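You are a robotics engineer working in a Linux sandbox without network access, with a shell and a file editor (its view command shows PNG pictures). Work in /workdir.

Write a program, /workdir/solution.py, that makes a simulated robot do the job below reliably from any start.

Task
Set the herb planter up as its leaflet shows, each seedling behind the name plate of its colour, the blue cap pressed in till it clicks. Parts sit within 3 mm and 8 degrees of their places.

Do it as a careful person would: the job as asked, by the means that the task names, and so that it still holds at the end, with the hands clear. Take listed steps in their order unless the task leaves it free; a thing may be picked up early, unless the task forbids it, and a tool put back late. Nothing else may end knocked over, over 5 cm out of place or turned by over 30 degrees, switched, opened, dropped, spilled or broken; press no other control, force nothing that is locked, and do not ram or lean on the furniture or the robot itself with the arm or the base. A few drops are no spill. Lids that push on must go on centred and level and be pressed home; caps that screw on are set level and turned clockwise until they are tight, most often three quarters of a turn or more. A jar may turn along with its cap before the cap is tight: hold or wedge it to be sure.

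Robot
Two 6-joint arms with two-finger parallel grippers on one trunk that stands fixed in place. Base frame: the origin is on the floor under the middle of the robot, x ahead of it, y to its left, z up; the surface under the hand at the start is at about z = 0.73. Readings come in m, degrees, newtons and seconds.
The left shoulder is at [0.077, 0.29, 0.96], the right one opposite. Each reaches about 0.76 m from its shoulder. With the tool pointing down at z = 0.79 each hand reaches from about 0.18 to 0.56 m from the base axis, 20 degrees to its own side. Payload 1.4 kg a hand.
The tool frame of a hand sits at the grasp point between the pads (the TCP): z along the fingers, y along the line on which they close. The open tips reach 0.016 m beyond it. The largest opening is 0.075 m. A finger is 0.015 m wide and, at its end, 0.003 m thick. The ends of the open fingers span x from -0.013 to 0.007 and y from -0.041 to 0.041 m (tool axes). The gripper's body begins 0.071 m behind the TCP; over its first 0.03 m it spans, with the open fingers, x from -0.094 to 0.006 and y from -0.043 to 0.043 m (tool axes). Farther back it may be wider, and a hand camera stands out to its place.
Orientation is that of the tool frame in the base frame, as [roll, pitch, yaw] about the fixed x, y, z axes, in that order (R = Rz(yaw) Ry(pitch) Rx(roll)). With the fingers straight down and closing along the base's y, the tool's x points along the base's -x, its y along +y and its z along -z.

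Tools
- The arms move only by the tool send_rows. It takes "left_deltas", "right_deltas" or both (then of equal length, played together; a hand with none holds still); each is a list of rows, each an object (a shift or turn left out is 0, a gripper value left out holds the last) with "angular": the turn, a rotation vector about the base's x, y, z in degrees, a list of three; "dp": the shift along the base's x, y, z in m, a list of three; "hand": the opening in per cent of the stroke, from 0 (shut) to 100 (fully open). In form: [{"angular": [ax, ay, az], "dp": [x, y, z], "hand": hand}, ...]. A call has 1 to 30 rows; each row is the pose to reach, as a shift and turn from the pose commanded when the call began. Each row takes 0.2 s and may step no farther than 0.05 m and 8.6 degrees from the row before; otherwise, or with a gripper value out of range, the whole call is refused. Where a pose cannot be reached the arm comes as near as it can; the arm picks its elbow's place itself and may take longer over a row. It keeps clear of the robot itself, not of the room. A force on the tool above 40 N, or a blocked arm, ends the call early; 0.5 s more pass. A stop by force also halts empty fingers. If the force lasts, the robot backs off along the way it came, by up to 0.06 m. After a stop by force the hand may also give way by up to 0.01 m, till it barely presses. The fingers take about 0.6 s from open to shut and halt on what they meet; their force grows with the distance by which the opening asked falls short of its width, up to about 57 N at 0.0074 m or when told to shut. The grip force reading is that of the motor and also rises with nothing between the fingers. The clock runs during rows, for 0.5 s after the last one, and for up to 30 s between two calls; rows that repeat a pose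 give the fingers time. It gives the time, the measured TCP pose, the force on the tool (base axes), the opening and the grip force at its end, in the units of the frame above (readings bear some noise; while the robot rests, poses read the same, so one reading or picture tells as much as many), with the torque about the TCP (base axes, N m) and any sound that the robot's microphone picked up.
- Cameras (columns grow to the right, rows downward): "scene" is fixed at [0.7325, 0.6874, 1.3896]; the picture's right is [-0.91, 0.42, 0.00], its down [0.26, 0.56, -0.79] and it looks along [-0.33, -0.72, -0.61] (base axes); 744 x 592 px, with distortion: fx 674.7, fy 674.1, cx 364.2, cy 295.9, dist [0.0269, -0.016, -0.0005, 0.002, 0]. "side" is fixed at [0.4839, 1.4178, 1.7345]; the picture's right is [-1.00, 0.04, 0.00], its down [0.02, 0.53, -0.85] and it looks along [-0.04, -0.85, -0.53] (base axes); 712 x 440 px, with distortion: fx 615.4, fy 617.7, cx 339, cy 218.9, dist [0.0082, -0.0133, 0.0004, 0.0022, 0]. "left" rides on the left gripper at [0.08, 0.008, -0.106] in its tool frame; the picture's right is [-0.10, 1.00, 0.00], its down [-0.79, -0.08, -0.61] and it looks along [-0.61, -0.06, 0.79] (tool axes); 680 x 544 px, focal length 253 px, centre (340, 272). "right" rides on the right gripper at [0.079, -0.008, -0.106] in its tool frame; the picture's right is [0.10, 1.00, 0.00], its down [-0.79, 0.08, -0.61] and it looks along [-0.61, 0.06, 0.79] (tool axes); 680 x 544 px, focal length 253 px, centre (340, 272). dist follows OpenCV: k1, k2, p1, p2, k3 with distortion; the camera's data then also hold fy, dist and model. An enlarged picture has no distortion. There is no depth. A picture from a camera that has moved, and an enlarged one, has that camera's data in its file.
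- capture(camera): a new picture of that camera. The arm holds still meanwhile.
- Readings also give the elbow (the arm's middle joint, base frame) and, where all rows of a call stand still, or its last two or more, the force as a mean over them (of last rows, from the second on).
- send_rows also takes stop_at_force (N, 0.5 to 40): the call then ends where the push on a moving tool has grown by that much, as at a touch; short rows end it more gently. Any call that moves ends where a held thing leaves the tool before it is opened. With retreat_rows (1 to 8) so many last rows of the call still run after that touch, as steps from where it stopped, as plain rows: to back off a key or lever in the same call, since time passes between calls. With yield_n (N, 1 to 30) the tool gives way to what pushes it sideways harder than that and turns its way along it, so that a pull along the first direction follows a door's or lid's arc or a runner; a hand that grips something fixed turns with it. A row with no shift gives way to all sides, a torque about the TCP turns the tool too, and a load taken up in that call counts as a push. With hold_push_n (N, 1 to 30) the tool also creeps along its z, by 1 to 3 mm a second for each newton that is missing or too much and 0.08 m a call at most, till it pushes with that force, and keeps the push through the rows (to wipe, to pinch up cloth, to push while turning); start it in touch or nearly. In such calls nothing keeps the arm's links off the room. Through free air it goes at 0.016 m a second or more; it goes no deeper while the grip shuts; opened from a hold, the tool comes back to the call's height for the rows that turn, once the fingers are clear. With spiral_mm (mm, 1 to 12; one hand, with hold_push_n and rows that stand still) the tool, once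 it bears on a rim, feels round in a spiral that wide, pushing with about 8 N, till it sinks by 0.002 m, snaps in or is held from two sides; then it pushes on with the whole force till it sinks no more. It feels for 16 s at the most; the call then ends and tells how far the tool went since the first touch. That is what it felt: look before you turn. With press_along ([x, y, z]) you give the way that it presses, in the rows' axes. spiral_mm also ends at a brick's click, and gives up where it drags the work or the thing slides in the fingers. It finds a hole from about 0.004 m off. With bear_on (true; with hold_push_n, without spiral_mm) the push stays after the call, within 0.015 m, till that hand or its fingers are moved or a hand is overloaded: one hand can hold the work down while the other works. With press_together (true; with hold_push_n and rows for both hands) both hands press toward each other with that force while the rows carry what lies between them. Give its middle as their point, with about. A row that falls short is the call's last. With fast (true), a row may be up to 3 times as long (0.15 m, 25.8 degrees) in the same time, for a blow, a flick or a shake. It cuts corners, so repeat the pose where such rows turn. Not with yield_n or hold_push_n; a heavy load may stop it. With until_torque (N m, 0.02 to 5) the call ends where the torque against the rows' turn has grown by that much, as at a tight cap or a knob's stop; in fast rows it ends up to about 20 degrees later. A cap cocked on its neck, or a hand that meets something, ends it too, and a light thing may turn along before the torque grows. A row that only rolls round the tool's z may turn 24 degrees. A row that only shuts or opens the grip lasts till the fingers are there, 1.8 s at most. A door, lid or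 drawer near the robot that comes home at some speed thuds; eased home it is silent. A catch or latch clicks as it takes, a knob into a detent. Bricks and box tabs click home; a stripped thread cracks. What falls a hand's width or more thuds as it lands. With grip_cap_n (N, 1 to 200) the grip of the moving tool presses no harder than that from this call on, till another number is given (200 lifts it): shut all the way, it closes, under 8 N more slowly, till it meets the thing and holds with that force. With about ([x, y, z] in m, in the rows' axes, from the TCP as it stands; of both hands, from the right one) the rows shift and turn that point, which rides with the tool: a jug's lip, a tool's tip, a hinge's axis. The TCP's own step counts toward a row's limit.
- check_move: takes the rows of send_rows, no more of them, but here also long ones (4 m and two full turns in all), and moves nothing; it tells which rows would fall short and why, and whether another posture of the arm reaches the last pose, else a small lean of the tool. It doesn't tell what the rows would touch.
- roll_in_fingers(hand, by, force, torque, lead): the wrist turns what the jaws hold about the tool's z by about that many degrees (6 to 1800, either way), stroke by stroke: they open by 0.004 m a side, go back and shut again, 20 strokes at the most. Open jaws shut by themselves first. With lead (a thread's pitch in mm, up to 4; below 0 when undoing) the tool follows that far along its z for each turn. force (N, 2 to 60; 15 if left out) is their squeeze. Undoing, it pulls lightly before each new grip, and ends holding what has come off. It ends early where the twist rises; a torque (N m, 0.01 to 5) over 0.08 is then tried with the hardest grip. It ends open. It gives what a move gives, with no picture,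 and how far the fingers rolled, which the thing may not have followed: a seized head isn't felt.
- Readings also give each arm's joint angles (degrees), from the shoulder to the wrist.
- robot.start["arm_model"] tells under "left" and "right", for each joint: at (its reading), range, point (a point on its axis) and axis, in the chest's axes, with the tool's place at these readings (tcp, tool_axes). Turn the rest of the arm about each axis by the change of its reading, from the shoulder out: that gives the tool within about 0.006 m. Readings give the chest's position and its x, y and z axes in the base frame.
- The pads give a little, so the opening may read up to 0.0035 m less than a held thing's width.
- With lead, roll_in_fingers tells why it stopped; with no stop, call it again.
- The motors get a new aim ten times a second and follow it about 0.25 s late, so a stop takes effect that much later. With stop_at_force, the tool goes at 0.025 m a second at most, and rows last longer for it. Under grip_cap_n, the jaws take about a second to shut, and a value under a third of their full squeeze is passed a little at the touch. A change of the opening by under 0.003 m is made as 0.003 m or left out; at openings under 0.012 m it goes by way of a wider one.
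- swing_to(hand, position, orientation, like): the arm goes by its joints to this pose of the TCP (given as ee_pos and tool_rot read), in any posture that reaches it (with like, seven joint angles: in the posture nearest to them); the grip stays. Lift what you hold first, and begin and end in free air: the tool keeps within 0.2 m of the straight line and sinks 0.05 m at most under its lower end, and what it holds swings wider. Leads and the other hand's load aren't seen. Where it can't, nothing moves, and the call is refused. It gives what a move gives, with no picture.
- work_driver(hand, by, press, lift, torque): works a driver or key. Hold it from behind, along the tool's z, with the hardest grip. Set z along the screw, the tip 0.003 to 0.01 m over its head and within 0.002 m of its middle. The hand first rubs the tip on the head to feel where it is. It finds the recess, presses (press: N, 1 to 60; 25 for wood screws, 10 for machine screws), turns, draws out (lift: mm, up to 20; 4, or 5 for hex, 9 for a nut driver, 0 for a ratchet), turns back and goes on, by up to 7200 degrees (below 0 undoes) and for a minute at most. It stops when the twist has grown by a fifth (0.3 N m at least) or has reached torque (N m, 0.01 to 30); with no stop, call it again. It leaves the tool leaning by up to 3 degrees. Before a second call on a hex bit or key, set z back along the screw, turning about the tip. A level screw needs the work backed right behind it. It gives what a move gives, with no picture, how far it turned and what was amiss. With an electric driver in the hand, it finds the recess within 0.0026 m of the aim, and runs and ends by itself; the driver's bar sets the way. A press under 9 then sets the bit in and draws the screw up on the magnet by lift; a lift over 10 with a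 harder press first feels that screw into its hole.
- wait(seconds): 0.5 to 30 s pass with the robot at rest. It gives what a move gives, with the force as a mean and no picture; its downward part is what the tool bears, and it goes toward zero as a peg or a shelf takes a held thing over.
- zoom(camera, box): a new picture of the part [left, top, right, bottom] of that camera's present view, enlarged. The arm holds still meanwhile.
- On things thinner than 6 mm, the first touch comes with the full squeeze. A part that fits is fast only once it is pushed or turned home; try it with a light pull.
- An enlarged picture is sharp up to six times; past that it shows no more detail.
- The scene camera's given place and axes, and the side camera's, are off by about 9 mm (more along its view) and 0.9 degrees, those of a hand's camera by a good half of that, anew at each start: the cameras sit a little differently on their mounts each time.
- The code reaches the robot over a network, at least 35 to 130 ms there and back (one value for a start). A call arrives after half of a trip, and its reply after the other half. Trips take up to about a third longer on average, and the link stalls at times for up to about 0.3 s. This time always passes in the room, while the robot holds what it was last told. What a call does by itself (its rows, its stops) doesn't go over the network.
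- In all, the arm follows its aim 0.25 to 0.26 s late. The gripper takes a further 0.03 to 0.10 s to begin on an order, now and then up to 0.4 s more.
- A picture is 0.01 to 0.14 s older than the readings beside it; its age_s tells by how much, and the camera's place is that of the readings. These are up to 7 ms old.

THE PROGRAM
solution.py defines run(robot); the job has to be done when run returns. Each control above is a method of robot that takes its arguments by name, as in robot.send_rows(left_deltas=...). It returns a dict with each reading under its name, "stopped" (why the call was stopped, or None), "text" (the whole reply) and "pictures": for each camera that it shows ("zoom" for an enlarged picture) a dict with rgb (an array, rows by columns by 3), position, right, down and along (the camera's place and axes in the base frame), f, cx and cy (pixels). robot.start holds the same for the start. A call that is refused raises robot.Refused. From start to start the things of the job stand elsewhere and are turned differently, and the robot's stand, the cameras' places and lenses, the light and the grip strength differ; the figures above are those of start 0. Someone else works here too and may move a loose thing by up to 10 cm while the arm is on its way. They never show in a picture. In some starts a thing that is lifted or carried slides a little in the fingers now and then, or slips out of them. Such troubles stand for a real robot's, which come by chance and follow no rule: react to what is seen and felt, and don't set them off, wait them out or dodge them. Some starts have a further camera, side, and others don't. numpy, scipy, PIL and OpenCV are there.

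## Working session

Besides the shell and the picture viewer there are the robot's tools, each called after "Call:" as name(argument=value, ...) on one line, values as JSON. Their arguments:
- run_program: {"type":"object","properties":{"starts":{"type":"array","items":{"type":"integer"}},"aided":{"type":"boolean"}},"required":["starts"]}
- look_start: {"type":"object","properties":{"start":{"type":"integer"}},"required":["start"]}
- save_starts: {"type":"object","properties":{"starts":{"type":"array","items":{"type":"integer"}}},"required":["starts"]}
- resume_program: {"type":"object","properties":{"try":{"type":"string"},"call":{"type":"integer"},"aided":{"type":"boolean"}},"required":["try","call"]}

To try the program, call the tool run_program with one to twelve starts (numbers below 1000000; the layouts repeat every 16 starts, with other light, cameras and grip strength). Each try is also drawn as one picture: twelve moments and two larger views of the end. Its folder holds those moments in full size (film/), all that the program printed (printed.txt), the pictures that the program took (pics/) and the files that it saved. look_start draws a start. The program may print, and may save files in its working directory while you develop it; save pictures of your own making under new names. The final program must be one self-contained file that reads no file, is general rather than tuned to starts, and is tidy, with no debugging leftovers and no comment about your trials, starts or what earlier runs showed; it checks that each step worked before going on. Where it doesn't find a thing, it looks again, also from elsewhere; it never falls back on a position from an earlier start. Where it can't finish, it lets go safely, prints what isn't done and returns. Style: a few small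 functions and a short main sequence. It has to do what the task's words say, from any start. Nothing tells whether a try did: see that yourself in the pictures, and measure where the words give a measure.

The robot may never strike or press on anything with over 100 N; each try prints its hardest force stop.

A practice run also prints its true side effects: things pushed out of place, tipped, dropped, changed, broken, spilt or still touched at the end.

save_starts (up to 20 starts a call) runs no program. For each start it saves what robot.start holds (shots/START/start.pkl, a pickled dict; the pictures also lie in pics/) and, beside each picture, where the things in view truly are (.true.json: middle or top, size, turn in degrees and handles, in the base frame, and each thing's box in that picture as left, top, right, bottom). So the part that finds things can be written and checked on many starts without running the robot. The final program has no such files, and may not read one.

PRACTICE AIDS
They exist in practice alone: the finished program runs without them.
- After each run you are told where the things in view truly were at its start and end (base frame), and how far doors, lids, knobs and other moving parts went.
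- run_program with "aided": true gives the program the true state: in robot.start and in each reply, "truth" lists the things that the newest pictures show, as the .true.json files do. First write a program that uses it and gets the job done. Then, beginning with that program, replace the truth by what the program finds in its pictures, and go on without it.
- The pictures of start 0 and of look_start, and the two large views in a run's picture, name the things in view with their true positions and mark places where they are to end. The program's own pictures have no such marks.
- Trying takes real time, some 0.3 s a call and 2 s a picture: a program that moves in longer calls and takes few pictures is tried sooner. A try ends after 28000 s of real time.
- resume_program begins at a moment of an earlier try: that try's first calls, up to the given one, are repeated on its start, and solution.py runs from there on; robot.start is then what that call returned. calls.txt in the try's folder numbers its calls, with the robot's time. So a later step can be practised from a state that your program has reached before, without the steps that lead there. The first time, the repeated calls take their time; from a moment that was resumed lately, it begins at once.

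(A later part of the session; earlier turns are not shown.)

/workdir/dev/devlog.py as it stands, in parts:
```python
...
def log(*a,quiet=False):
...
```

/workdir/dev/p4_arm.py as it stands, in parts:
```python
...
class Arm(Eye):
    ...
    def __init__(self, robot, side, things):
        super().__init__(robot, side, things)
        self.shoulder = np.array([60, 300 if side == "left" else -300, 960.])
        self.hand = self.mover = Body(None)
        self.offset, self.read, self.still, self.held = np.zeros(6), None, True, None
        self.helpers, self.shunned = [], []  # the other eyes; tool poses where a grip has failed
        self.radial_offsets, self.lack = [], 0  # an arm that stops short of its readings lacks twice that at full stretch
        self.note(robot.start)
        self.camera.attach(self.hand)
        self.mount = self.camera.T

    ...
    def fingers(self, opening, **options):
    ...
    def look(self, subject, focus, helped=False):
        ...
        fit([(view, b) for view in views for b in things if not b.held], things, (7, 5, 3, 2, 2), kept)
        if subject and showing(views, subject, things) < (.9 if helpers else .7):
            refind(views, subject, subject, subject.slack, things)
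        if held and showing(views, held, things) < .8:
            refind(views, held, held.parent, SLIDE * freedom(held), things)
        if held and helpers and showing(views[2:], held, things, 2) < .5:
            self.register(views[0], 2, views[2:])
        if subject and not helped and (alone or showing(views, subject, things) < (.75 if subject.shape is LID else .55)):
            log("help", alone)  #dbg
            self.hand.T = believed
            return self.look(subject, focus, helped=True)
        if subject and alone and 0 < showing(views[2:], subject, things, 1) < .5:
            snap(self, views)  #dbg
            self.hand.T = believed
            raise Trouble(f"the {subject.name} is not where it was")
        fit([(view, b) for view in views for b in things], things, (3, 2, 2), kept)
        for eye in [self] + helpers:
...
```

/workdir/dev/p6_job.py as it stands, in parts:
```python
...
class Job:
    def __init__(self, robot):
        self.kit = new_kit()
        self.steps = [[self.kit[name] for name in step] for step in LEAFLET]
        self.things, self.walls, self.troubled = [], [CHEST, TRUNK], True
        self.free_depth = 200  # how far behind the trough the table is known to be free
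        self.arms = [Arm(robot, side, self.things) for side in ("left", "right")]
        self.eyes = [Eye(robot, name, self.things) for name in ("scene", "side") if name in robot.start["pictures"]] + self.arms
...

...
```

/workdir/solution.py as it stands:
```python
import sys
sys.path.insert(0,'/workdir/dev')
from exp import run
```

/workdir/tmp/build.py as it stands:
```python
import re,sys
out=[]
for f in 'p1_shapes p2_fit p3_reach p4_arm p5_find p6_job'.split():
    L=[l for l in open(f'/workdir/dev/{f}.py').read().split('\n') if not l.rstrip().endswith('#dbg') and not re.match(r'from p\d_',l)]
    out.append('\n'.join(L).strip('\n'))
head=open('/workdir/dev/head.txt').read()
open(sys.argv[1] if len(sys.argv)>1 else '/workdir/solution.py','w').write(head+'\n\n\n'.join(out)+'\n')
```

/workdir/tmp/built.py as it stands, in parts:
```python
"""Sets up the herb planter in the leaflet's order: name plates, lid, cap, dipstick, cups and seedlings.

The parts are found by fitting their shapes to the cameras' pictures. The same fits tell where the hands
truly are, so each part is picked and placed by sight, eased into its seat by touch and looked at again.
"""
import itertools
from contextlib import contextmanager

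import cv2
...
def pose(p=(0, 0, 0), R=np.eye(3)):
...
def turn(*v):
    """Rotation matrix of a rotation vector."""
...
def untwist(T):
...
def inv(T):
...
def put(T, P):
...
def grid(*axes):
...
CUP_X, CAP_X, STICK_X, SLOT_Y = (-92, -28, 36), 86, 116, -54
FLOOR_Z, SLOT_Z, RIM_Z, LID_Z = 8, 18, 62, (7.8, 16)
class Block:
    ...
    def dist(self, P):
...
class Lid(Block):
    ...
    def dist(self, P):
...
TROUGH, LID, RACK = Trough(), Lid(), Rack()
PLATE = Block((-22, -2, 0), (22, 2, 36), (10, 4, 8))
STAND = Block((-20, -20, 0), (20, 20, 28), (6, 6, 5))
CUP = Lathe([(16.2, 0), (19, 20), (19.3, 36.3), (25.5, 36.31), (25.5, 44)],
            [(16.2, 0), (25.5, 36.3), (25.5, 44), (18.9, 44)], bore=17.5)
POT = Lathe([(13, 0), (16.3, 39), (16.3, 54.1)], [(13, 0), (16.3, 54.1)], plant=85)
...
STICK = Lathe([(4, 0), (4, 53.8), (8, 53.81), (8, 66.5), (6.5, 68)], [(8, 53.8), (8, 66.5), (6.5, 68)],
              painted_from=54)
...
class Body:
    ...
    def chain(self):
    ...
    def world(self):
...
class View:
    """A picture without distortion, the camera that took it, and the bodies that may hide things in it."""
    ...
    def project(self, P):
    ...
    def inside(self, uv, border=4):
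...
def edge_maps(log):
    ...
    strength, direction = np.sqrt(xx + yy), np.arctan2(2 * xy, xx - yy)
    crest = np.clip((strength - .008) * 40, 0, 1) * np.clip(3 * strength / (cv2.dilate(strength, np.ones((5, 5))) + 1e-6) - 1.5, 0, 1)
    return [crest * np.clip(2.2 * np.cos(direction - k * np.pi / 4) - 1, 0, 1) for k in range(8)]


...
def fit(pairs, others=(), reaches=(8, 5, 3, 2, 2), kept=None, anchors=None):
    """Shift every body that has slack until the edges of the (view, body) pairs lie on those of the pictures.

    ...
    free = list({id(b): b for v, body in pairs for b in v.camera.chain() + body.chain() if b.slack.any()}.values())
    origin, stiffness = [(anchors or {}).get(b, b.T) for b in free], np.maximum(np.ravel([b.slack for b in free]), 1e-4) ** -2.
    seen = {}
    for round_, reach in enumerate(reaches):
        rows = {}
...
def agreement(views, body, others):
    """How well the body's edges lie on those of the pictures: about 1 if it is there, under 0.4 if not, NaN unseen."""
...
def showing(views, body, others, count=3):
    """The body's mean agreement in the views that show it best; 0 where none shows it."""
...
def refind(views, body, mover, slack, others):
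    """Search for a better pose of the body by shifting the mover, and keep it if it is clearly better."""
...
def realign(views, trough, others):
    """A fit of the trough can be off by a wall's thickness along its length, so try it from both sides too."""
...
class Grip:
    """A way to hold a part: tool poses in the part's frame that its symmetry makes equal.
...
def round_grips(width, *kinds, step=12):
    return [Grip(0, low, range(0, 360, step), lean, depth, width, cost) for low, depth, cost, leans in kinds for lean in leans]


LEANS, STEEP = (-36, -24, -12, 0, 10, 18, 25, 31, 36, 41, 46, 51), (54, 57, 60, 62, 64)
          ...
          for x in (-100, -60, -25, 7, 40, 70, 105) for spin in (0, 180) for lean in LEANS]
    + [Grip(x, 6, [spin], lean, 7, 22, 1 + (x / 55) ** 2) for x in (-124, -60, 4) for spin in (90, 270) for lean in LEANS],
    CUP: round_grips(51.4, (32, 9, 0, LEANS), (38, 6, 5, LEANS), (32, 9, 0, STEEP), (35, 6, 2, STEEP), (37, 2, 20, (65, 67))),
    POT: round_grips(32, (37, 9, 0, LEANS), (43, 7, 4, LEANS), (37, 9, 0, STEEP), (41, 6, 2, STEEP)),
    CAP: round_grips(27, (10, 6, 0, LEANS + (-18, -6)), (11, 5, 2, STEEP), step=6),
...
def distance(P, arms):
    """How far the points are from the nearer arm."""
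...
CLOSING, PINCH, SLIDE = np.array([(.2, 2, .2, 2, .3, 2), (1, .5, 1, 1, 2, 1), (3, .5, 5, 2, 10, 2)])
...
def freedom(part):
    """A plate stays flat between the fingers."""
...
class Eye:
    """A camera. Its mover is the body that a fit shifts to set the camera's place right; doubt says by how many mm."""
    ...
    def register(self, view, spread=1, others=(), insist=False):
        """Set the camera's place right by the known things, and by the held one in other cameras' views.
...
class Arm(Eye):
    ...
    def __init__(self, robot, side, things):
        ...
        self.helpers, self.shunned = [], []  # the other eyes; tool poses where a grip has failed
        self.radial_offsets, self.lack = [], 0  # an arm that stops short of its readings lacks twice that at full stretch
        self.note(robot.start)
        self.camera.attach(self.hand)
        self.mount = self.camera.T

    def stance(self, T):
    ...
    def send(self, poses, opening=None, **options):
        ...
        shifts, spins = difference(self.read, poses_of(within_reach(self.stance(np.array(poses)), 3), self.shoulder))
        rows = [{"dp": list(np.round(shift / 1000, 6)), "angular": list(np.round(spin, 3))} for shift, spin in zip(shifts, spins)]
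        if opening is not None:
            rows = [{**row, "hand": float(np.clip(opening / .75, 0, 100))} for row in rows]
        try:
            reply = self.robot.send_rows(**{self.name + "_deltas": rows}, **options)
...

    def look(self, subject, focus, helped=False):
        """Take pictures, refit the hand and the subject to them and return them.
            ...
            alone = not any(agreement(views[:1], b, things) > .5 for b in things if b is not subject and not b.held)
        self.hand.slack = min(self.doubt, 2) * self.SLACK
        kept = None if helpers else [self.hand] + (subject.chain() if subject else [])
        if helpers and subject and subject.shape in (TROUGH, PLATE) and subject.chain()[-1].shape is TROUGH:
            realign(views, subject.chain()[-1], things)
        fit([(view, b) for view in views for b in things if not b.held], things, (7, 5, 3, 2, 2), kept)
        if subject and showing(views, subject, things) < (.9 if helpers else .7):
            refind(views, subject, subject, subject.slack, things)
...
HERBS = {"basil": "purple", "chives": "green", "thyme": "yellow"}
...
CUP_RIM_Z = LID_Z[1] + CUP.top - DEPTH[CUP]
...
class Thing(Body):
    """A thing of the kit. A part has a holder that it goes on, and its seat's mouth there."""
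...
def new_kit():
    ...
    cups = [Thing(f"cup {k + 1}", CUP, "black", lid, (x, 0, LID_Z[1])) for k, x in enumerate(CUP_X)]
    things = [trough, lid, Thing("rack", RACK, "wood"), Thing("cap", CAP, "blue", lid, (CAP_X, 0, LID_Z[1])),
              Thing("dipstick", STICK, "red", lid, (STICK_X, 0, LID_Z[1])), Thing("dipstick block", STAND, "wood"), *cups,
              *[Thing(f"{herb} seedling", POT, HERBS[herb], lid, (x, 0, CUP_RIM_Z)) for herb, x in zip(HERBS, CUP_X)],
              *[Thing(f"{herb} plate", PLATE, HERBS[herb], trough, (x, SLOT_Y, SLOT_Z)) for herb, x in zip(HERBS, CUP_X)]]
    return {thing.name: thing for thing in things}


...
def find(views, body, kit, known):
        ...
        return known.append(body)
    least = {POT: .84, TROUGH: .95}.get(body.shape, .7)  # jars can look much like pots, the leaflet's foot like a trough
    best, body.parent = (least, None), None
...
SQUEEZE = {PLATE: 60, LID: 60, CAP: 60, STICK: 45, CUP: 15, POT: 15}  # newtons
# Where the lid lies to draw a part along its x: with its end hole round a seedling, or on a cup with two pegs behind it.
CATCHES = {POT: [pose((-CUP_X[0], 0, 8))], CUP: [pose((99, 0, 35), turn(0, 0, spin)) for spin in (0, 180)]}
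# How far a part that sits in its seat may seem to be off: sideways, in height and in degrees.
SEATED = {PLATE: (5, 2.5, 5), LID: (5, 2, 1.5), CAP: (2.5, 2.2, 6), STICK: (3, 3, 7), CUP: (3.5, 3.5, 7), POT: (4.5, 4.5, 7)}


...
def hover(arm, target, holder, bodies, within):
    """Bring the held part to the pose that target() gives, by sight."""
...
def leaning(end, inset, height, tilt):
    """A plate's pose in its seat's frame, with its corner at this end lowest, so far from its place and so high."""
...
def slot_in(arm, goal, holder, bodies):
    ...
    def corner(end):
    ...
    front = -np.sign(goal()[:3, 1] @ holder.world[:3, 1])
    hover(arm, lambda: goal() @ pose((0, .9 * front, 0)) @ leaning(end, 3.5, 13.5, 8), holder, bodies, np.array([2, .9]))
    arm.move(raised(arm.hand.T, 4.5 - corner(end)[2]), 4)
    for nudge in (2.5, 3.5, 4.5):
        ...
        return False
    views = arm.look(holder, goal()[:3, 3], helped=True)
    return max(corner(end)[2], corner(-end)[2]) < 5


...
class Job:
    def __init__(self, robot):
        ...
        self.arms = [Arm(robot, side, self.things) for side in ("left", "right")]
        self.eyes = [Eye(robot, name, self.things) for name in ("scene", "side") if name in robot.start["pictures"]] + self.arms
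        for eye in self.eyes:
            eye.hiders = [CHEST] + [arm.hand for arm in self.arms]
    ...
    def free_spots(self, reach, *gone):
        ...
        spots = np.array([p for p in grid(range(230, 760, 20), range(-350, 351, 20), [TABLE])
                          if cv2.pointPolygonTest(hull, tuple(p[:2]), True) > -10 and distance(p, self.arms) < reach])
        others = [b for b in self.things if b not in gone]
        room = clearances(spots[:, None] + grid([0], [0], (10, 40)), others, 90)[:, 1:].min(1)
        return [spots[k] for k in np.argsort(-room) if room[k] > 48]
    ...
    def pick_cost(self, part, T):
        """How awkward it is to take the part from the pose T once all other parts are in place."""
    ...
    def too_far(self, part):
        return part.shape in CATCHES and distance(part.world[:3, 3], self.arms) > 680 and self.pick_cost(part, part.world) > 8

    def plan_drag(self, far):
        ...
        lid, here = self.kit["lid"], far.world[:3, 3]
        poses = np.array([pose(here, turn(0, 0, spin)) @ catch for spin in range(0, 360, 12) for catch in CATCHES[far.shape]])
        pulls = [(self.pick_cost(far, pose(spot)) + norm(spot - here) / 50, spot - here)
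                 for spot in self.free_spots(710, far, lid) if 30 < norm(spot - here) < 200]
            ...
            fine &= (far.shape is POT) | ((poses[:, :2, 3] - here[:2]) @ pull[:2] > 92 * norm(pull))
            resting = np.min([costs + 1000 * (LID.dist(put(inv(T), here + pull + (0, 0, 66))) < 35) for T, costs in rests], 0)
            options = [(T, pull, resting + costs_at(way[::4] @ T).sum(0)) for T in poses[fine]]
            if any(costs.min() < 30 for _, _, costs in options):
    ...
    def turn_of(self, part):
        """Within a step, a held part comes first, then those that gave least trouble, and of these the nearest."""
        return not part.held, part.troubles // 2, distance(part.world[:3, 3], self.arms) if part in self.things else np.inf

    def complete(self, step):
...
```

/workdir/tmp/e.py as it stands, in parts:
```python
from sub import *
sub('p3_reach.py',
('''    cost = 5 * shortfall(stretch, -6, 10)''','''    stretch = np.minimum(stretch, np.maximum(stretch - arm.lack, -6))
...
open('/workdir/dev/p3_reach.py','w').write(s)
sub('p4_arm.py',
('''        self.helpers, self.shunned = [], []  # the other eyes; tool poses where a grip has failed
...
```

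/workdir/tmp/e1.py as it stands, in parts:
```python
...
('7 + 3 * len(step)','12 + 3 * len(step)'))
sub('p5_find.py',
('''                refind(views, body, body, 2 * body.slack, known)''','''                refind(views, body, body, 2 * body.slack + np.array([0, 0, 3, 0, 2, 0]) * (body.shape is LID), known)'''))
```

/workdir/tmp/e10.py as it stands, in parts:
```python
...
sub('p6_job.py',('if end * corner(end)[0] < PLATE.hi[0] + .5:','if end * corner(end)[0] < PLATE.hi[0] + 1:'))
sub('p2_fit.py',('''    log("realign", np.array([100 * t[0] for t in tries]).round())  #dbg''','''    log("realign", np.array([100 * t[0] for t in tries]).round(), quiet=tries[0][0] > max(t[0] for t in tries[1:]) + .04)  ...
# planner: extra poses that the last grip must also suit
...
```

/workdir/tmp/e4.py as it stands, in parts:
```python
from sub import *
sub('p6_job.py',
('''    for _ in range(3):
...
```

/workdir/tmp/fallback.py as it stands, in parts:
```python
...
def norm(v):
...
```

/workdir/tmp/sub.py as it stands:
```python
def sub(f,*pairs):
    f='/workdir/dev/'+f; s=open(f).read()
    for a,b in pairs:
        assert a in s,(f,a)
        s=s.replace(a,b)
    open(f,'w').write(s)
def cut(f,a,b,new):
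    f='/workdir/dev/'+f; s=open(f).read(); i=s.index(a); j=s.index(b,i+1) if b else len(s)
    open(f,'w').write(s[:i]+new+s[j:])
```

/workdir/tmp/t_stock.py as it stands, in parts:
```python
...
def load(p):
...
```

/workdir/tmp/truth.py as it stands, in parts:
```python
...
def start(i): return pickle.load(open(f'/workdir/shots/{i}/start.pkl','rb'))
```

```bash
cd /workdir/tmp; cat > e5.py <<'EOF'
from sub import *
sub('p2_fit.py',
('''    crest = np.clip((strength - .008) * 40, 0, 1) * np.clip(3 * strength / (cv2.dilate(strength, np.ones((5, 5))) + 1e-6) - 1.5, 0, 1)
''','''    strongest = cv2.dilate(strength, np.ones((5, 5))) + 1e-6
    crest = np.clip((strength - .008) * 40, 0, 1) * np.clip(3 * strength / strongest - 1.5, 0, 1)
'''),
('''    origin, stiffness = [(anchors or {}).get(b, b.T) for b in free], np.maximum(np.ravel([b.slack for b in free]), 1e-4) ** -2.
    seen = {}
''','''    origin, seen = [(anchors or {}).get(b, b.T) for b in free], {}
    stiffness = np.maximum(np.ravel([b.slack for b in free]), 1e-4) ** -2.
'''))
sub('p3_reach.py',
('''    return [Grip(0, low, range(0, 360, step), lean, depth, width, cost) for low, depth, cost, leans in kinds for lean in leans]
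''','''    return [Grip(0, low, range(0, 360, step), lean, depth, width, cost)
            for low, depth, cost, leans in kinds for lean in leans]
'''),
('''    + [Grip(x, 6, [spin], lean, 7, 22, 1 + (x / 55) ** 2) for x in (-124, -60, 4) for spin in (90, 270) for lean in LEANS],
''','''    + [Grip(x, 6, [spin], lean, 7, 22, 1 + (x / 55) ** 2)
       for x in (-124, -60, 4) for spin in (90, 270) for lean in LEANS],
'''),
('''(35, 6, 2, STEEP), (37, 2, 20, (65, 67))),''','''(35, 6, 2, STEEP),
                     (37, 2, 20, (65, 67))),'''))
sub('p4_arm.py',
('''  # an arm that stops short of its readings lacks twice that at full stretch''','''  # the mm of full stretch that the arm lacks, going by its offsets'''),
('''        self.mount = self.camera.T
''',''),
('''        rows = [{"dp": list(np.round(shift / 1000, 6)), "angular": list(np.round(spin, 3))} for shift, spin in zip(shifts, spins)]
        if opening is not None:
            rows = [{**row, "hand": float(np.clip(opening / .75, 0, 100))} for row in rows]
''','''        hand = {} if opening is None else {"hand": float(np.clip(opening / .75, 0, 100))}
        rows = [{"dp": list(np.round(shift / 1000, 6)), "angular": list(np.round(spin, 3)), **hand}
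                for shift, spin in zip(shifts, spins)]
'''),
('''    def look(self, subject, focus, helped=False):''','''    def refit(self, views, subject, kept):
        """Fit the hand and the things to the views. Search wider where the subject or the held part fits badly."""
        things, held, helped = self.things, self.held, len(views) > 2
        self.hand.slack = min(self.doubt, 2) * self.SLACK
        if helped and subject and subject.shape in (TROUGH, PLATE) and subject.chain()[-1].shape is TROUGH:
            realign(views, subject.chain()[-1], things)
        fit([(view, b) for view in views for b in things if not b.held], things, (7, 5, 3, 2, 2), kept)
        if subject and showing(views, subject, things) < (.9 if helped else .7):
            refind(views, subject, subject, subject.slack, things)
        if held and showing(views, held, things) < .8:
            refind(views, held, held.parent, SLIDE * freedom(held), things)
        if held and helped and showing(views[2:], held, things, 2) < .5:
            self.register(views[0], 2, views[2:])

    def look(self, subject, focus, helped=False):'''))
cut('p4_arm.py','''        self.hand.slack = min(self.doubt, 2) * self.SLACK
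        kept =''','''            log("help", alone)''','''        kept = None if helpers else [self.hand] + (subject.chain() if subject else [])
        self.refit(views, subject, kept)
        least = .75 if subject and subject.shape is LID else .55
        if subject and not helped and (alone or showing(views, subject, things) < least):
''')
sub('p5_find.py',
('''              Thing("dipstick", STICK, "red", lid, (STICK_X, 0, LID_Z[1])), Thing("dipstick block", STAND, "wood"), *cups,
              *[Thing(f"{herb} seedling", POT, HERBS[herb], lid, (x, 0, CUP_RIM_Z)) for herb, x in zip(HERBS, CUP_X)],
              *[Thing(f"{herb} plate", PLATE, HERBS[herb], trough, (x, SLOT_Y, SLOT_Z)) for herb, x in zip(HERBS, CUP_X)]]
    return {thing.name: thing for thing in things}
''','''              Thing("dipstick", STICK, "red", lid, (STICK_X, 0, LID_Z[1])), Thing("dipstick block", STAND, "wood")]
    return {thing.name: thing for thing in things + cups + pots + plates}
'''),
('''    things = [trough, lid,''','''    pots = [Thing(f"{herb} seedling", POT, HERBS[herb], lid, (x, 0, CUP_RIM_Z)) for herb, x in zip(HERBS, CUP_X)]
    plates = [Thing(f"{herb} plate", PLATE, HERBS[herb], trough, (x, SLOT_Y, SLOT_Z)) for herb, x in zip(HERBS, CUP_X)]
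    things = [trough, lid,'''),
('# jars can look much like pots, the leaflet\'s foot like a trough','# a jar is much like a pot, the leaflet\'s foot like a trough'))
sub('p6_job.py',
('# Where the lid lies to draw a part along its x: with its end hole round a seedling, or on a cup with two pegs behind it.','# Where the lid lies to draw a part nearer: with its end hole round a seedling, or on a cup with two pegs behind it.'),
('STICK: (3, 3, 7), CUP: (3.5, 3.5, 7), POT: (4.5, 4.5, 7)}','STICK: (3, 3, 7), CUP: (3.5, 3.5, 7),\n          POT: (4, 4, 7)}'),
('''    hover(arm, lambda: goal() @ pose((0, .9 * front, 0)) @ leaning(end, 3.5, 13.5, 8), holder, bodies, np.array([2, .9]))
''','''    hover(arm, lambda: goal() @ pose((0, .9 * front, 0)) @ leaning(end, 3.5, 13.5, 8), holder, bodies, (2, .9))
'''),
('''        self.eyes = [Eye(robot, name, self.things) for name in ("scene", "side") if name in robot.start["pictures"]] + self.arms
''','''        fixed = [Eye(robot, name, self.things) for name in ("scene", "side") if name in robot.start["pictures"]]
        self.eyes = fixed + self.arms
'''),
('''        return part.shape in CATCHES and distance(part.world[:3, 3], self.arms) > 680 and self.pick_cost(part, part.world) > 8
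''','''        T = part.world
        return part.shape in CATCHES and distance(T[:3, 3], self.arms) > 680 and self.pick_cost(part, T) > 8
'''),
('''        poses = np.array([pose(here, turn(0, 0, spin)) @ catch for spin in range(0, 360, 12) for catch in CATCHES[far.shape]])
''','''        poses = np.array([pose(here, turn(0, 0, spin)) @ T for spin in range(0, 360, 12) for T in CATCHES[far.shape]])
'''),
('''            resting = np.min([costs + 1000 * (LID.dist(put(inv(T), here + pull + (0, 0, 66))) < 35) for T, costs in rests], 0)
''','''            top = here + pull + (0, 0, RIM_Z)
            resting = np.min([costs + 1000 * (LID.dist(put(inv(T), top)) < 35) for T, costs in rests], 0)
'''),
('''        return not part.held, part.troubles // 2, distance(part.world[:3, 3], self.arms) if part in self.things else np.inf
''','''        away = distance(part.world[:3, 3], self.arms) if part in self.things else np.inf
        return not part.held, part.troubles // 2, away
'''),
('''    views = arm.look(holder, goal()[:3, 3], helped=True)
    log("slid seen", corner(end) * (end, front, 1), corner(-end) * (end, front, 1), np.array([100 * agreement([v], arm.held, arm.things) for v in views]).round(), untwist(arm.held.parent.T))  #dbg
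''','''    arm.look(holder, goal()[:3, 3], helped=True)
    log("slid seen", corner(end) * (end, front, 1), corner(-end) * (end, front, 1), untwist(arm.held.parent.T))  #dbg
'''),
('''and distance(p, self.arms) < reach])
''','''and distance(p, self.arms) < reach])
        spots = spots.reshape(-1, 3)
'''))
EOF
python3 e5.py; cd ..; python3 tmp/build.py tmp/built.py; awk 'length>120' tmp/built.py; grep -n "def free_spots" -A10 tmp/built.py; grep -n "self.pull\|self.plan\b\|\.meant\|\.source\|held_gap" tmp/built.py | cut -c1-110 | head -30
```

```text
1436:    def free_spots(self, reach, *gone):
1437-        """Places on the table, among the things, with room for a cup or a seedling. The roomiest come first."""
1438-        hull = cv2.convexHull(np.float32([b.world[:2, 3] for b in self.things]))
1439-        spots = np.array([p for p in grid(range(230, 760, 20), range(-350, 351, 20), [TABLE])
1440-                          if cv2.pointPolygonTest(hull, tuple(p[:2]), True) > -10 and distance(p, self.arms) < reach])
1441-        spots = spots.reshape(-1, 3)
1442-        others = [b for b in self.things if b not in gone]
1443-        room = clearances(spots[:, None] + grid([0], [0], (10, 40)), others, 90)[:, 1:].min(1)
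1444-        return [spots[k] for k in np.argsort(-room) if room[k] > 48]
1445-
1446-    def rests(self, part):
867:        if self.held and (self.gap < self.held_gap / 2 or "left the tool" in str(reply["stopped"])):
1214:    part.slack, arm.held, arm.held_gap, arm.source = np.zeros(6), part, arm.gap, planned
1222:    return facing(T, arm.held, arm.meant) @ inv(arm.held.world) @ arm.hand.T
1330:    arm.meant, clear = lid(), part.shape.hi[2] - catch[2, 3] + 10
1349:    arm.meant = arm.source
1350:    hover(arm, lambda: raised(arm.source, 14), None, bodies, 1)
1352:    let_go(arm, arm.source, None)
1357:    part, seat, arm.meant = arm.held, inv(holder.world) @ T if holder else T, T
1498:                holder, (goal, self.pull, onward) = far, found
1506:        self.plan = arm, (inv(on.world) if on else np.eye(4)) @ stop @ G_end @ inv(G), on, stop is goal
1525:        arm, T, on, final = self.plan
1527:            self.plan = arm, None, part.holder, False
1528:            return drag(arm, on, T, self.pull, self.bodies(arm))
```

```bash
cd /workdir/tmp; cat > e6.py <<'EOF'
from sub import *
cut('p6_job.py','        spots = np.array([p for p in grid(range(230','        others = [b for b in self.things if b not in gone]','''        spots = grid(range(230, 760, 20), range(-350, 351, 20), [TABLE])
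        among = np.array([cv2.pointPolygonTest(hull, tuple(p[:2]), True) > -10 for p in spots])
        spots = spots[among & (distance(spots, self.arms) < reach)]
''')
sub('p6_job.py',
('''        self.free_depth = 200''','''        self.plan = None  # for the held part: the arm, the part's next pose, what that is on, and if it is its seat
        self.pull = None  # the shift by which a far part is to be drawn nearer
        self.free_depth = 200'''))
sub('p4_arm.py',
('''        self.offset, self.read, self.still, self.held = np.zeros(6), None, True, None
''','''        self.offset, self.read, self.still = np.zeros(6), None, True
        self.held, self.held_gap = None, 0
        self.source = self.meant = None  # where the held part comes from and where it is to go
'''))
open('/workdir/dev/head.txt','w').write('''"""Sets up the herb planter in the leaflet's order: name plates, lid, cap, dipstick, cups and seedlings.

The parts are found by fitting their shapes to the cameras' pictures. The same fits tell where the hands
truly are, so each part is picked and placed by sight, eased into its seat by touch and looked at again.
Where no single grip serves, a part is put down on the way and taken anew. Before the lid goes on, it is
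used to draw nearer any cup or seedling that stands too far for the fingers.
"""
''')
EOF
python3 e6.py; cd ..; python3 tmp/build.py; awk 'length>120' solution.py; python3 -c "import solution"; grep -n "dbg\|log(" solution.py | head; tail -22 solution.py; cd tmp;  python3 t_plan6.py a 5 15
```

```text
304:            self.pyramid.append(np.array(edge_maps(np.log(self.soft)) + colour_maps(self.rgb / self.white)))
                self.troubled, part.troubles = True, part.troubles + 1
        return all(map(self.seated, step))

    def finish(self):
        """Put back what a hand still holds, get the hands clear and tell how things stand."""
        try:
            for arm in self.arms:
                if arm.held:
                    put_back(arm, self.bodies(arm))
            self.survey()
        except Trouble as trouble:
            print(f"No last look, as {trouble}.")
        undone = [part.name for step in self.steps for part in step if not self.seated(part)]
        print("Not seen in place: " + ", ".join(undone) + "." if undone else "The planter is set up.")


def run(robot):
    job = Job(robot)
    for step in job.steps:
        if not job.complete(step):
            break
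    job.finish()
5 l r r | rlNOOSE(753 pull[-116.   92.] x111 c14)rest0/8rl | r | r | l l l | r r l | 35s
15 r l l | rNOOSE(746 pull[-63. -29.] x46 c6)rest1/10r | r | r | l l l | l r r | 32s
```

Call:
run_program(starts=[257,258,260,262,265,267])

```text
start 257: the program ran to its end; ended at 761 s after 750 calls; force stops 0; side effects: none; picture: runs/056_start257/film.png
truly, at the start (base frame, m): planter lid middle [0.686, 0.042, 0.738], turned 134.0 degrees; growing cup middle [0.226, 0.096, 0.752], turned -73.0 degrees; basil seedling middle [0.63, -0.11, 0.772], turned -76.0 degrees; basil name plate middle [0.4, -0.103, 0.754], turned -57.0 degrees; growing cup middle [0.303, 0.157, 0.752], turned -87.0 degrees; chives seedling middle [0.722, -0.089, 0.772], turned -65.0 degrees; chives name plate middle [0.319, 0.024, 0.754], turned -57.0 degrees; growing cup middle [0.461, 0.215, 0.752], turned -85.0 degrees; thyme seedling middle [0.57, -0.162, 0.772], turned -67.0 degrees; thyme name plate middle [0.36, -0.04, 0.754], turned -57.0 degrees; dipstick middle [0.497, -0.14, 0.77], turned -22.0 degrees; filler cap middle [0.512, -0.232, 0.74], turned -10.0 degrees; label rack middle [0.36, -0.04, 0.738], turned -57.0 degrees; plum jar middle [0.152, 0.23, 0.753], turned -63.0 degrees; lemon jar middle [0.212, 0.29, 0.753], turned -45.0 degrees; planter trough middle [0.485, 0.004, 0.761], turned -45.0 degrees
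truly, at the end (base frame, m): planter lid middle [0.495, 0.015, 0.793], turned -45.0 degrees; growing cup middle [0.52, -0.011, 0.787], turned 142.0 degrees; basil seedling middle [0.431, 0.079, 0.811], turned -76.0 degrees; basil name plate middle [0.392, 0.041, 0.756], turned -45.0 degrees; growing cup middle [0.474, 0.035, 0.787], turned -88.0 degrees; chives seedling middle [0.475, 0.034, 0.811], turned -55.0 degrees; chives name plate middle [0.437, -0.005, 0.756], turned -45.0 degrees; growing cup middle [0.429, 0.08, 0.787], turned -122.0 degrees; thyme seedling middle [0.52, -0.012, 0.811], turned -46.0 degrees; thyme name plate middle [0.482, -0.049, 0.756], turned -45.0 degrees; dipstick middle [0.578, -0.068, 0.783], turned -8.0 degrees; filler cap middle [0.556, -0.046, 0.804], turned 15.0 degrees; address label middle [0.332, 0.46, 0.805], turned -45.0 degrees; fig jar middle [0.272, 0.35, 0.753], turned -27.0 degrees; lemon jar middle [0.212, 0.29, 0.753], turned -45.0 degrees; label feeder middle [0.351, 0.478, 0.767], turned -45.0 degrees
Looking again, as the chives plate does not go in.
The planter is set up.

start 258: the program ran to its end; ended at 633 s after 664 calls; force stops 0; side effects: none; picture: runs/056_start258/film.png
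truly, at the start (base frame, m): planter lid middle [0.548, -0.139, 0.738], turned -150.0 degrees; growing cup middle [0.605, 0.104, 0.752], turned -69.0 degrees; basil seedling middle [0.355, -0.177, 0.772], turned 2.0 degrees; basil name plate middle [0.346, 0.057, 0.754], turned -131.0 degrees; growing cup middle [0.733, 0.061, 0.752], turned -33.0 degrees; chives seedling middle [0.314, -0.237, 0.772], turned -131.0 degrees; chives name plate middle [0.445, 0.169, 0.754], turned -131.0 degrees; growing cup middle [0.727, 0.159, 0.752], turned 47.0 degrees; thyme seedling middle [0.274, -0.188, 0.772], turned -122.0 degrees; thyme name plate middle [0.396, 0.113, 0.754], turned -131.0 degrees; dipstick middle [0.275, 0.0, 0.77], turned -147.0 degrees; filler cap middle [0.224, -0.044, 0.74], turned 78.0 degrees; dipstick block middle [0.275, 0.0, 0.744], turned -147.0 degrees; planter trough middle [0.464, -0.025, 0.761], turned -135.0 degrees; label rack middle [0.396, 0.113, 0.738], turned -131.0 degrees; wooden tray middle [0.17, -0.339, 0.747], turned -135.0 degrees
truly, at the end (base frame, m): planter lid middle [0.474, -0.036, 0.793], turned -135.0 degrees; growing cup middle [0.448, -0.061, 0.787], turned -32.0 degrees; basil seedling middle [0.539, 0.029, 0.811], turned 38.0 degrees; basil name plate middle [0.501, 0.069, 0.756], turned -135.0 degrees; growing cup middle [0.494, -0.016, 0.787], turned -22.0 degrees; chives seedling middle [0.494, -0.017, 0.811], turned -143.0 degrees; chives name plate middle [0.455, 0.022, 0.756], turned -135.0 degrees; growing cup middle [0.539, 0.029, 0.787], turned 35.0 degrees; thyme seedling middle [0.449, -0.061, 0.811], turned -146.0 degrees; thyme name plate middle [0.41, -0.023, 0.756], turned -135.0 degrees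; dipstick middle [0.393, -0.118, 0.783], turned -171.0 degrees; filler cap middle [0.413, -0.097, 0.804], turned -144.0 degrees; wooden tray middle [0.17, -0.339, 0.747], turned -135.0 degrees; label rack middle [0.399, 0.11, 0.738], turned -131.0 degrees; dipstick block middle [0.277, 0.001, 0.744], turned -147.0 degrees; planter trough middle [0.464, -0.026, 0.761], turned -135.0 degrees
The planter is set up.

start 260: the program ran to its end; ended at 654 s after 642 calls; force stops 0; side effects: none; picture: runs/056_start260/film.png
truly, at the start (base frame, m): planter lid middle [0.626, 0.033, 0.738], turned -38.0 degrees; growing cup middle [0.242, 0.07, 0.752], turned 48.0 degrees; basil seedling middle [0.663, -0.143, 0.772], turned -50.0 degrees; basil name plate middle [0.427, -0.11, 0.754], turned -32.0 degrees; growing cup middle [0.403, 0.156, 0.752], turned 139.0 degrees; chives seedling middle [0.728, -0.18, 0.772], turned -151.0 degrees; chives name plate middle [0.3, -0.031, 0.754], turned -32.0 degrees; growing cup middle [0.31, 0.111, 0.752], turned -69.0 degrees; thyme seedling middle [0.678, -0.225, 0.772], turned -59.0 degrees; thyme name plate middle [0.363, -0.07, 0.754], turned -32.0 degrees; dipstick middle [0.499, -0.219, 0.77], turned -48.0 degrees; filler cap middle [0.551, -0.271, 0.74], turned -78.0 degrees; plum jar middle [0.187, 0.194, 0.753], turned -63.0 degrees; lemon jar middle [0.247, 0.255, 0.753], turned -45.0 degrees; fig jar middle [0.308, 0.315, 0.753], turned -27.0 degrees; label rack middle [0.363, -0.07, 0.738], turned -32.0 degrees
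truly, at the end (base frame, m): planter lid middle [0.531, -0.021, 0.793], turned -45.0 degrees; growing cup middle [0.511, -0.002, 0.787], turned 85.0 degrees; basil seedling middle [0.467, 0.042, 0.811], turned -74.0 degrees; basil name plate middle [0.427, 0.006, 0.756], turned -45.0 degrees; growing cup middle [0.557, -0.047, 0.787], turned 104.0 degrees; chives seedling middle [0.512, -0.002, 0.811], turned -127.0 degrees; chives name plate middle [0.473, -0.039, 0.756], turned -45.0 degrees; growing cup middle [0.466, 0.043, 0.787], turned -78.0 degrees; thyme seedling middle [0.557, -0.047, 0.811], turned -45.0 degrees; thyme name plate middle [0.517, -0.085, 0.756], turned -45.0 degrees; dipstick middle [0.614, -0.104, 0.783], turned -72.0 degrees; filler cap middle [0.592, -0.082, 0.804], turned -78.0 degrees; address label middle [0.368, 0.424, 0.805], turned -45.0 degrees; fig jar middle [0.308, 0.315, 0.753], turned -27.0 degrees; label feeder middle [0.386, 0.443, 0.767], turned -45.0 degrees; lime jar middle [0.247, 0.375, 0.753], turned -36.0 degrees
The planter is set up.

start 262: the program ran to its end; ended at 674 s after 702 calls; force stops 0; side effects: none; picture: runs/056_start262/film.png
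truly, at the start (base frame, m): planter lid middle [0.552, -0.113, 0.738], turned -135.0 degrees; growing cup middle [0.648, 0.101, 0.752], turned -77.0 degrees; basil seedling middle [0.354, -0.185, 0.772], turned -158.0 degrees; basil name plate middle [0.347, 0.024, 0.754], turned -136.0 degrees; growing cup middle [0.737, 0.028, 0.752], turned 91.0 degrees; chives seedling middle [0.471, -0.287, 0.772], turned -118.0 degrees; chives name plate middle [0.455, 0.128, 0.754], turned -136.0 degrees; growing cup middle [0.61, -0.162, 0.752], turned 64.0 degrees; thyme seedling middle [0.257, -0.15, 0.772], turned 76.0 degrees; thyme name plate middle [0.401, 0.076, 0.754], turned -136.0 degrees; dipstick middle [0.27, -0.032, 0.77], turned -129.0 degrees; filler cap middle [0.2, -0.069, 0.74], turned -115.0 degrees; label rack middle [0.401, 0.076, 0.738], turned -136.0 degrees; dipstick block middle [0.27, -0.032, 0.744], turned -129.0 degrees; planter trough middle [0.464, -0.026, 0.761], turned -135.0 degrees; wooden tray middle [0.17, -0.339, 0.747], turned -135.0 degrees
truly, at the end (base frame, m): planter lid middle [0.473, -0.035, 0.793], turned -135.0 degrees; growing cup middle [0.447, -0.062, 0.787], turned -65.0 degrees; basil seedling middle [0.539, 0.03, 0.811], turned -123.0 degrees; basil name plate middle [0.501, 0.068, 0.756], turned -135.0 degrees; growing cup middle [0.538, 0.029, 0.787], turned 66.0 degrees; chives seedling middle [0.493, -0.016, 0.811], turned -82.0 degrees; chives name plate middle [0.455, 0.022, 0.756], turned -135.0 degrees; growing cup middle [0.493, -0.016, 0.787], turned 100.0 degrees; thyme seedling middle [0.448, -0.061, 0.811], turned 28.0 degrees; thyme name plate middle [0.41, -0.023, 0.756], turned -135.0 degrees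; dipstick middle [0.391, -0.117, 0.783], turned -141.0 degrees; filler cap middle [0.412, -0.096, 0.804], turned 178.0 degrees; wooden tray middle [0.17, -0.339, 0.747], turned -135.0 degrees; label rack middle [0.402, 0.075, 0.738], turned -136.0 degrees; dipstick block middle [0.272, -0.03, 0.744], turned -129.0 degrees; planter trough middle [0.464, -0.026, 0.761], turned -135.0 degrees
The planter is set up.

start 265: the program ran to its end; ended at 663 s after 675 calls; force stops 0; side effects: none; picture: runs/056_start265/film.png
truly, at the start (base frame, m): planter lid middle [0.41, 0.261, 0.738], turned 147.0 degrees; growing cup middle [0.194, 0.147, 0.752], turned 62.0 degrees; basil seedling middle [0.618, 0.026, 0.772], turned -58.0 degrees; basil name plate middle [0.341, -0.053, 0.754], turned -57.0 degrees; growing cup middle [0.299, 0.171, 0.752], turned 60.0 degrees; chives seedling middle [0.636, -0.061, 0.772], turned 16.0 degrees; chives name plate middle [0.259, 0.072, 0.754], turned -57.0 degrees; growing cup middle [0.576, 0.119, 0.752], turned 78.0 degrees; thyme seedling middle [0.584, -0.152, 0.772], turned -33.0 degrees; thyme name plate middle [0.3, 0.01, 0.754], turned -57.0 degrees; dipstick middle [0.437, -0.14, 0.77], turned -71.0 degrees; filler cap middle [0.5, -0.203, 0.74], turned -25.0 degrees; lemon jar middle [0.177, 0.325, 0.753], turned -45.0 degrees; label rack middle [0.3, 0.01, 0.738], turned -57.0 degrees; plum jar middle [0.117, 0.265, 0.753], turned -63.0 degrees; fig jar middle [0.237, 0.385, 0.753], turned -27.0 degrees
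truly, at the end (base frame, m): planter lid middle [0.46, 0.05, 0.793], turned -45.0 degrees; growing cup middle [0.486, 0.025, 0.787], turned 170.0 degrees; basil seedling middle [0.394, 0.114, 0.811], turned -46.0 degrees; basil name plate middle [0.356, 0.076, 0.756], turned -45.0 degrees; growing cup middle [0.44, 0.07, 0.787], turned 38.0 degrees; chives seedling middle [0.441, 0.07, 0.811], turned 53.0 degrees; chives name plate middle [0.401, 0.031, 0.756], turned -45.0 degrees; growing cup middle [0.394, 0.114, 0.787], turned 54.0 degrees; thyme seedling middle [0.487, 0.024, 0.811], turned -10.0 degrees; thyme name plate middle [0.447, -0.014, 0.756], turned -45.0 degrees; dipstick middle [0.543, -0.032, 0.783], turned -62.0 degrees; filler cap middle [0.521, -0.011, 0.804], turned -6.0 degrees; address label middle [0.297, 0.495, 0.805], turned -45.0 degrees; fig jar middle [0.237, 0.385, 0.753], turned -27.0 degrees; lemon jar middle [0.177, 0.325, 0.753], turned -45.0 degrees; label feeder middle [0.315, 0.513, 0.767], turned -45.0 degrees
The planter is set up.

start 267: the program ran to its end; ended at 694 s after 673 calls; force stops 0; side effects: none; picture: runs/056_start267/film.png
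truly, at the start (base frame, m): planter lid middle [0.58, 0.218, 0.738], turned 149.0 degrees; growing cup middle [0.206, 0.146, 0.752], turned 152.0 degrees; basil seedling middle [0.633, -0.059, 0.772], turned 84.0 degrees; basil name plate middle [0.423, -0.07, 0.754], turned -61.0 degrees; growing cup middle [0.238, 0.258, 0.752], turned -168.0 degrees; chives seedling middle [0.713, -0.024, 0.772], turned -72.0 degrees; chives name plate middle [0.349, 0.061, 0.754], turned -61.0 degrees; growing cup middle [0.341, 0.271, 0.752], turned -46.0 degrees; thyme seedling middle [0.602, -0.116, 0.772], turned -37.0 degrees; thyme name plate middle [0.386, -0.004, 0.754], turned -61.0 degrees; dipstick middle [0.492, -0.112, 0.77], turned -50.0 degrees; filler cap middle [0.555, -0.161, 0.74], turned -23.0 degrees; label rack middle [0.386, -0.004, 0.738], turned -61.0 degrees; planter trough middle [0.485, 0.075, 0.761], turned -45.0 degrees; dipstick block middle [0.492, -0.112, 0.744], turned -50.0 degrees; lemon jar middle [0.212, 0.361, 0.753], turned -45.0 degrees
truly, at the end (base frame, m): planter lid middle [0.496, 0.085, 0.793], turned -45.0 degrees; growing cup middle [0.476, 0.104, 0.787], turned 69.0 degrees; basil seedling middle [0.431, 0.15, 0.811], turned 118.0 degrees; basil name plate middle [0.392, 0.112, 0.756], turned -45.0 degrees; growing cup middle [0.521, 0.059, 0.787], turned -74.0 degrees; chives seedling middle [0.478, 0.105, 0.811], turned -47.0 degrees; chives name plate middle [0.437, 0.067, 0.756], turned -45.0 degrees; growing cup middle [0.431, 0.149, 0.787], turned -91.0 degrees; thyme seedling middle [0.522, 0.059, 0.811], turned -25.0 degrees; thyme name plate middle [0.482, 0.022, 0.756], turned -45.0 degrees; dipstick middle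 [0.578, 0.002, 0.783], turned -39.0 degrees; filler cap middle [0.557, 0.024, 0.804], turned -23.0 degrees; fig jar middle [0.272, 0.421, 0.753], turned -27.0 degrees; lemon jar middle [0.212, 0.361, 0.753], turned -45.0 degrees; address label middle [0.332, 0.53, 0.805], turned -45.0 degrees; plum jar middle [0.152, 0.301, 0.753], turned -63.0 degrees
Looking again, as the basil seedling slipped out of the fingers.
The planter is set up.
```

```bash
cd /workdir; cp solution.py tmp/fallback.py; python3 - <<'EOF'
import numpy as np
# offsets of the seedlings from their places on the lid, mm
D={257:((495,15),-45,[(431,79),(475,34),(520,-12)]),258:((474,-36),-135,[(539,29),(494,-17),(449,-61)]),260:((531,-21),-45,[(467,42),(512,-2),(557,-47)]),262:((473,-35),-135,[(539,30),(493,-16),(448,-61)]),265:((460,50),-45,[(394,114),(441,70),(487,24)]),267:((496,85),-45,[(431,150),(478,105),(522,59)])}
for k,(c,a,P) in D.items():
    u=np.array([np.cos(np.radians(a)),np.sin(np.radians(a))]); print(k,[round(float(np.linalg.norm(np.array(c)+x*u-p)),1) for x,p in zip((-92,-28,36),P)])
EOF
```

```text
257 [1.5, 0.8, 1.6]
258 [0.1, 0.8, 0.6]
260 [2.3, 1.1, 0.8]
262 [0.9, 0.8, 0.7]
265 [1.4, 0.8, 1.6]
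267 [0.1, 1.8, 0.8]
```

View /workdir/runs/056_start267/film.png

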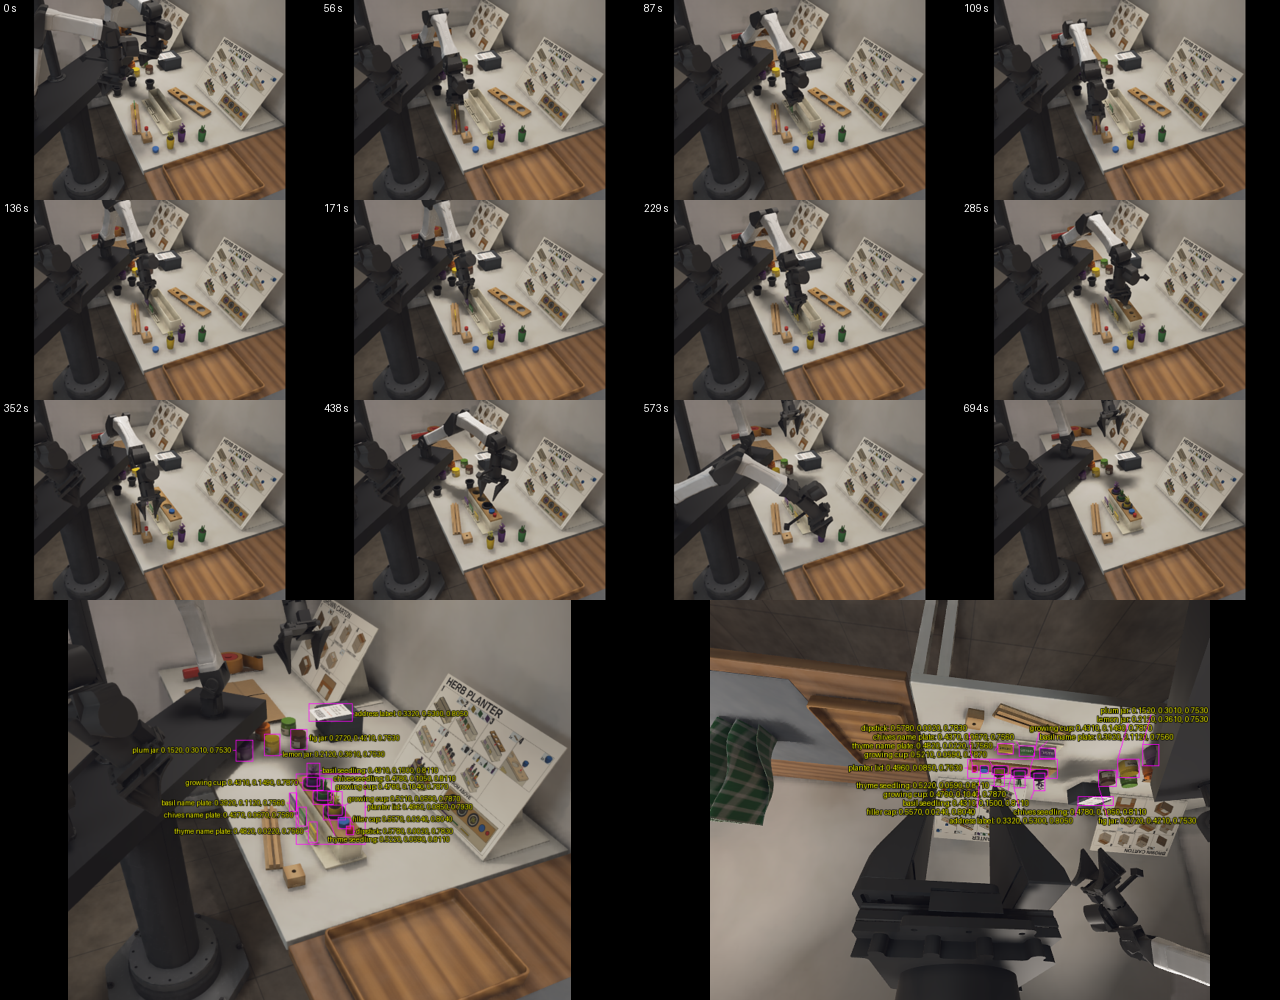

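```bash
cd /workdir; ls shots | tr '\n' ' '; python3 - <<'EOF'
import sys,pickle,glob,json; sys.path.insert(0,'/workdir')
import numpy as np,cv2
from solution import *
tiles=[]
for s in range(16):
    st=pickle.load(open(f'shots/{s}/start.pkl','rb')); T=None
    for f in glob.glob(f'shots/{s}/pics/*.true.json'):
        d=json.load(open(f)); d=d if isinstance(d,list) else d.get('things',[])
        for t in d:
            if 'trough' in t['name']: T=t
    best=None
    for cam in ('scene','side','left','right'):
        v=View(st['pictures'][cam])
        if T is None: continue
        a=[x for k,x in T.items() if 'turn' in k or 'yaw' in k][0]
        W=pose((*(1000*np.array(T['centre'][:2])),730),turn(0,0,a))
        for flip in (0,180):
            Wf=W@pose(R=turn(0,0,flip))
            if Wf[0,1]<0.2: continue
            B=Wf@pose((0,235,0),turn(-35,0,0))
            P=put(B,np.array([(-260,0,330),(260,0,330),(260,0,-30),(-260,0,-30.)])); uv=v.project(P)
            n=B[:3,1]; e=v.camera.world[:3,3]-P.mean(0)
            q=(-n@e/norm(e))*v.f/norm(e)*(v.inside(uv,-60).mean())**2
            if cam in('scene','side') and (best is None or q>best[0]): best=q,v,uv
    if best is None: tiles.append(np.zeros((250,360,3),np.uint8)); continue
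    H=cv2.getPerspectiveTransform(np.float32(best[2]),np.float32([(0,0),(360,0),(360,250),(0,250)]))
    im=cv2.warpPerspective(best[1].rgb,H,(360,250),flags=cv2.INTER_CUBIC); cv2.putText(im,str(s),(3,20),0,.7,(255,0,0),2); tiles.append(im)
cv2.imwrite('tmp/v.png',np.vstack([np.hstack(tiles[k:k+4]) for k in range(0,16,4)])[...,::-1])
EOF
```

```text
0 1 10 11 12 13 14 15 2 3 4 5 6 7 8 9 
```

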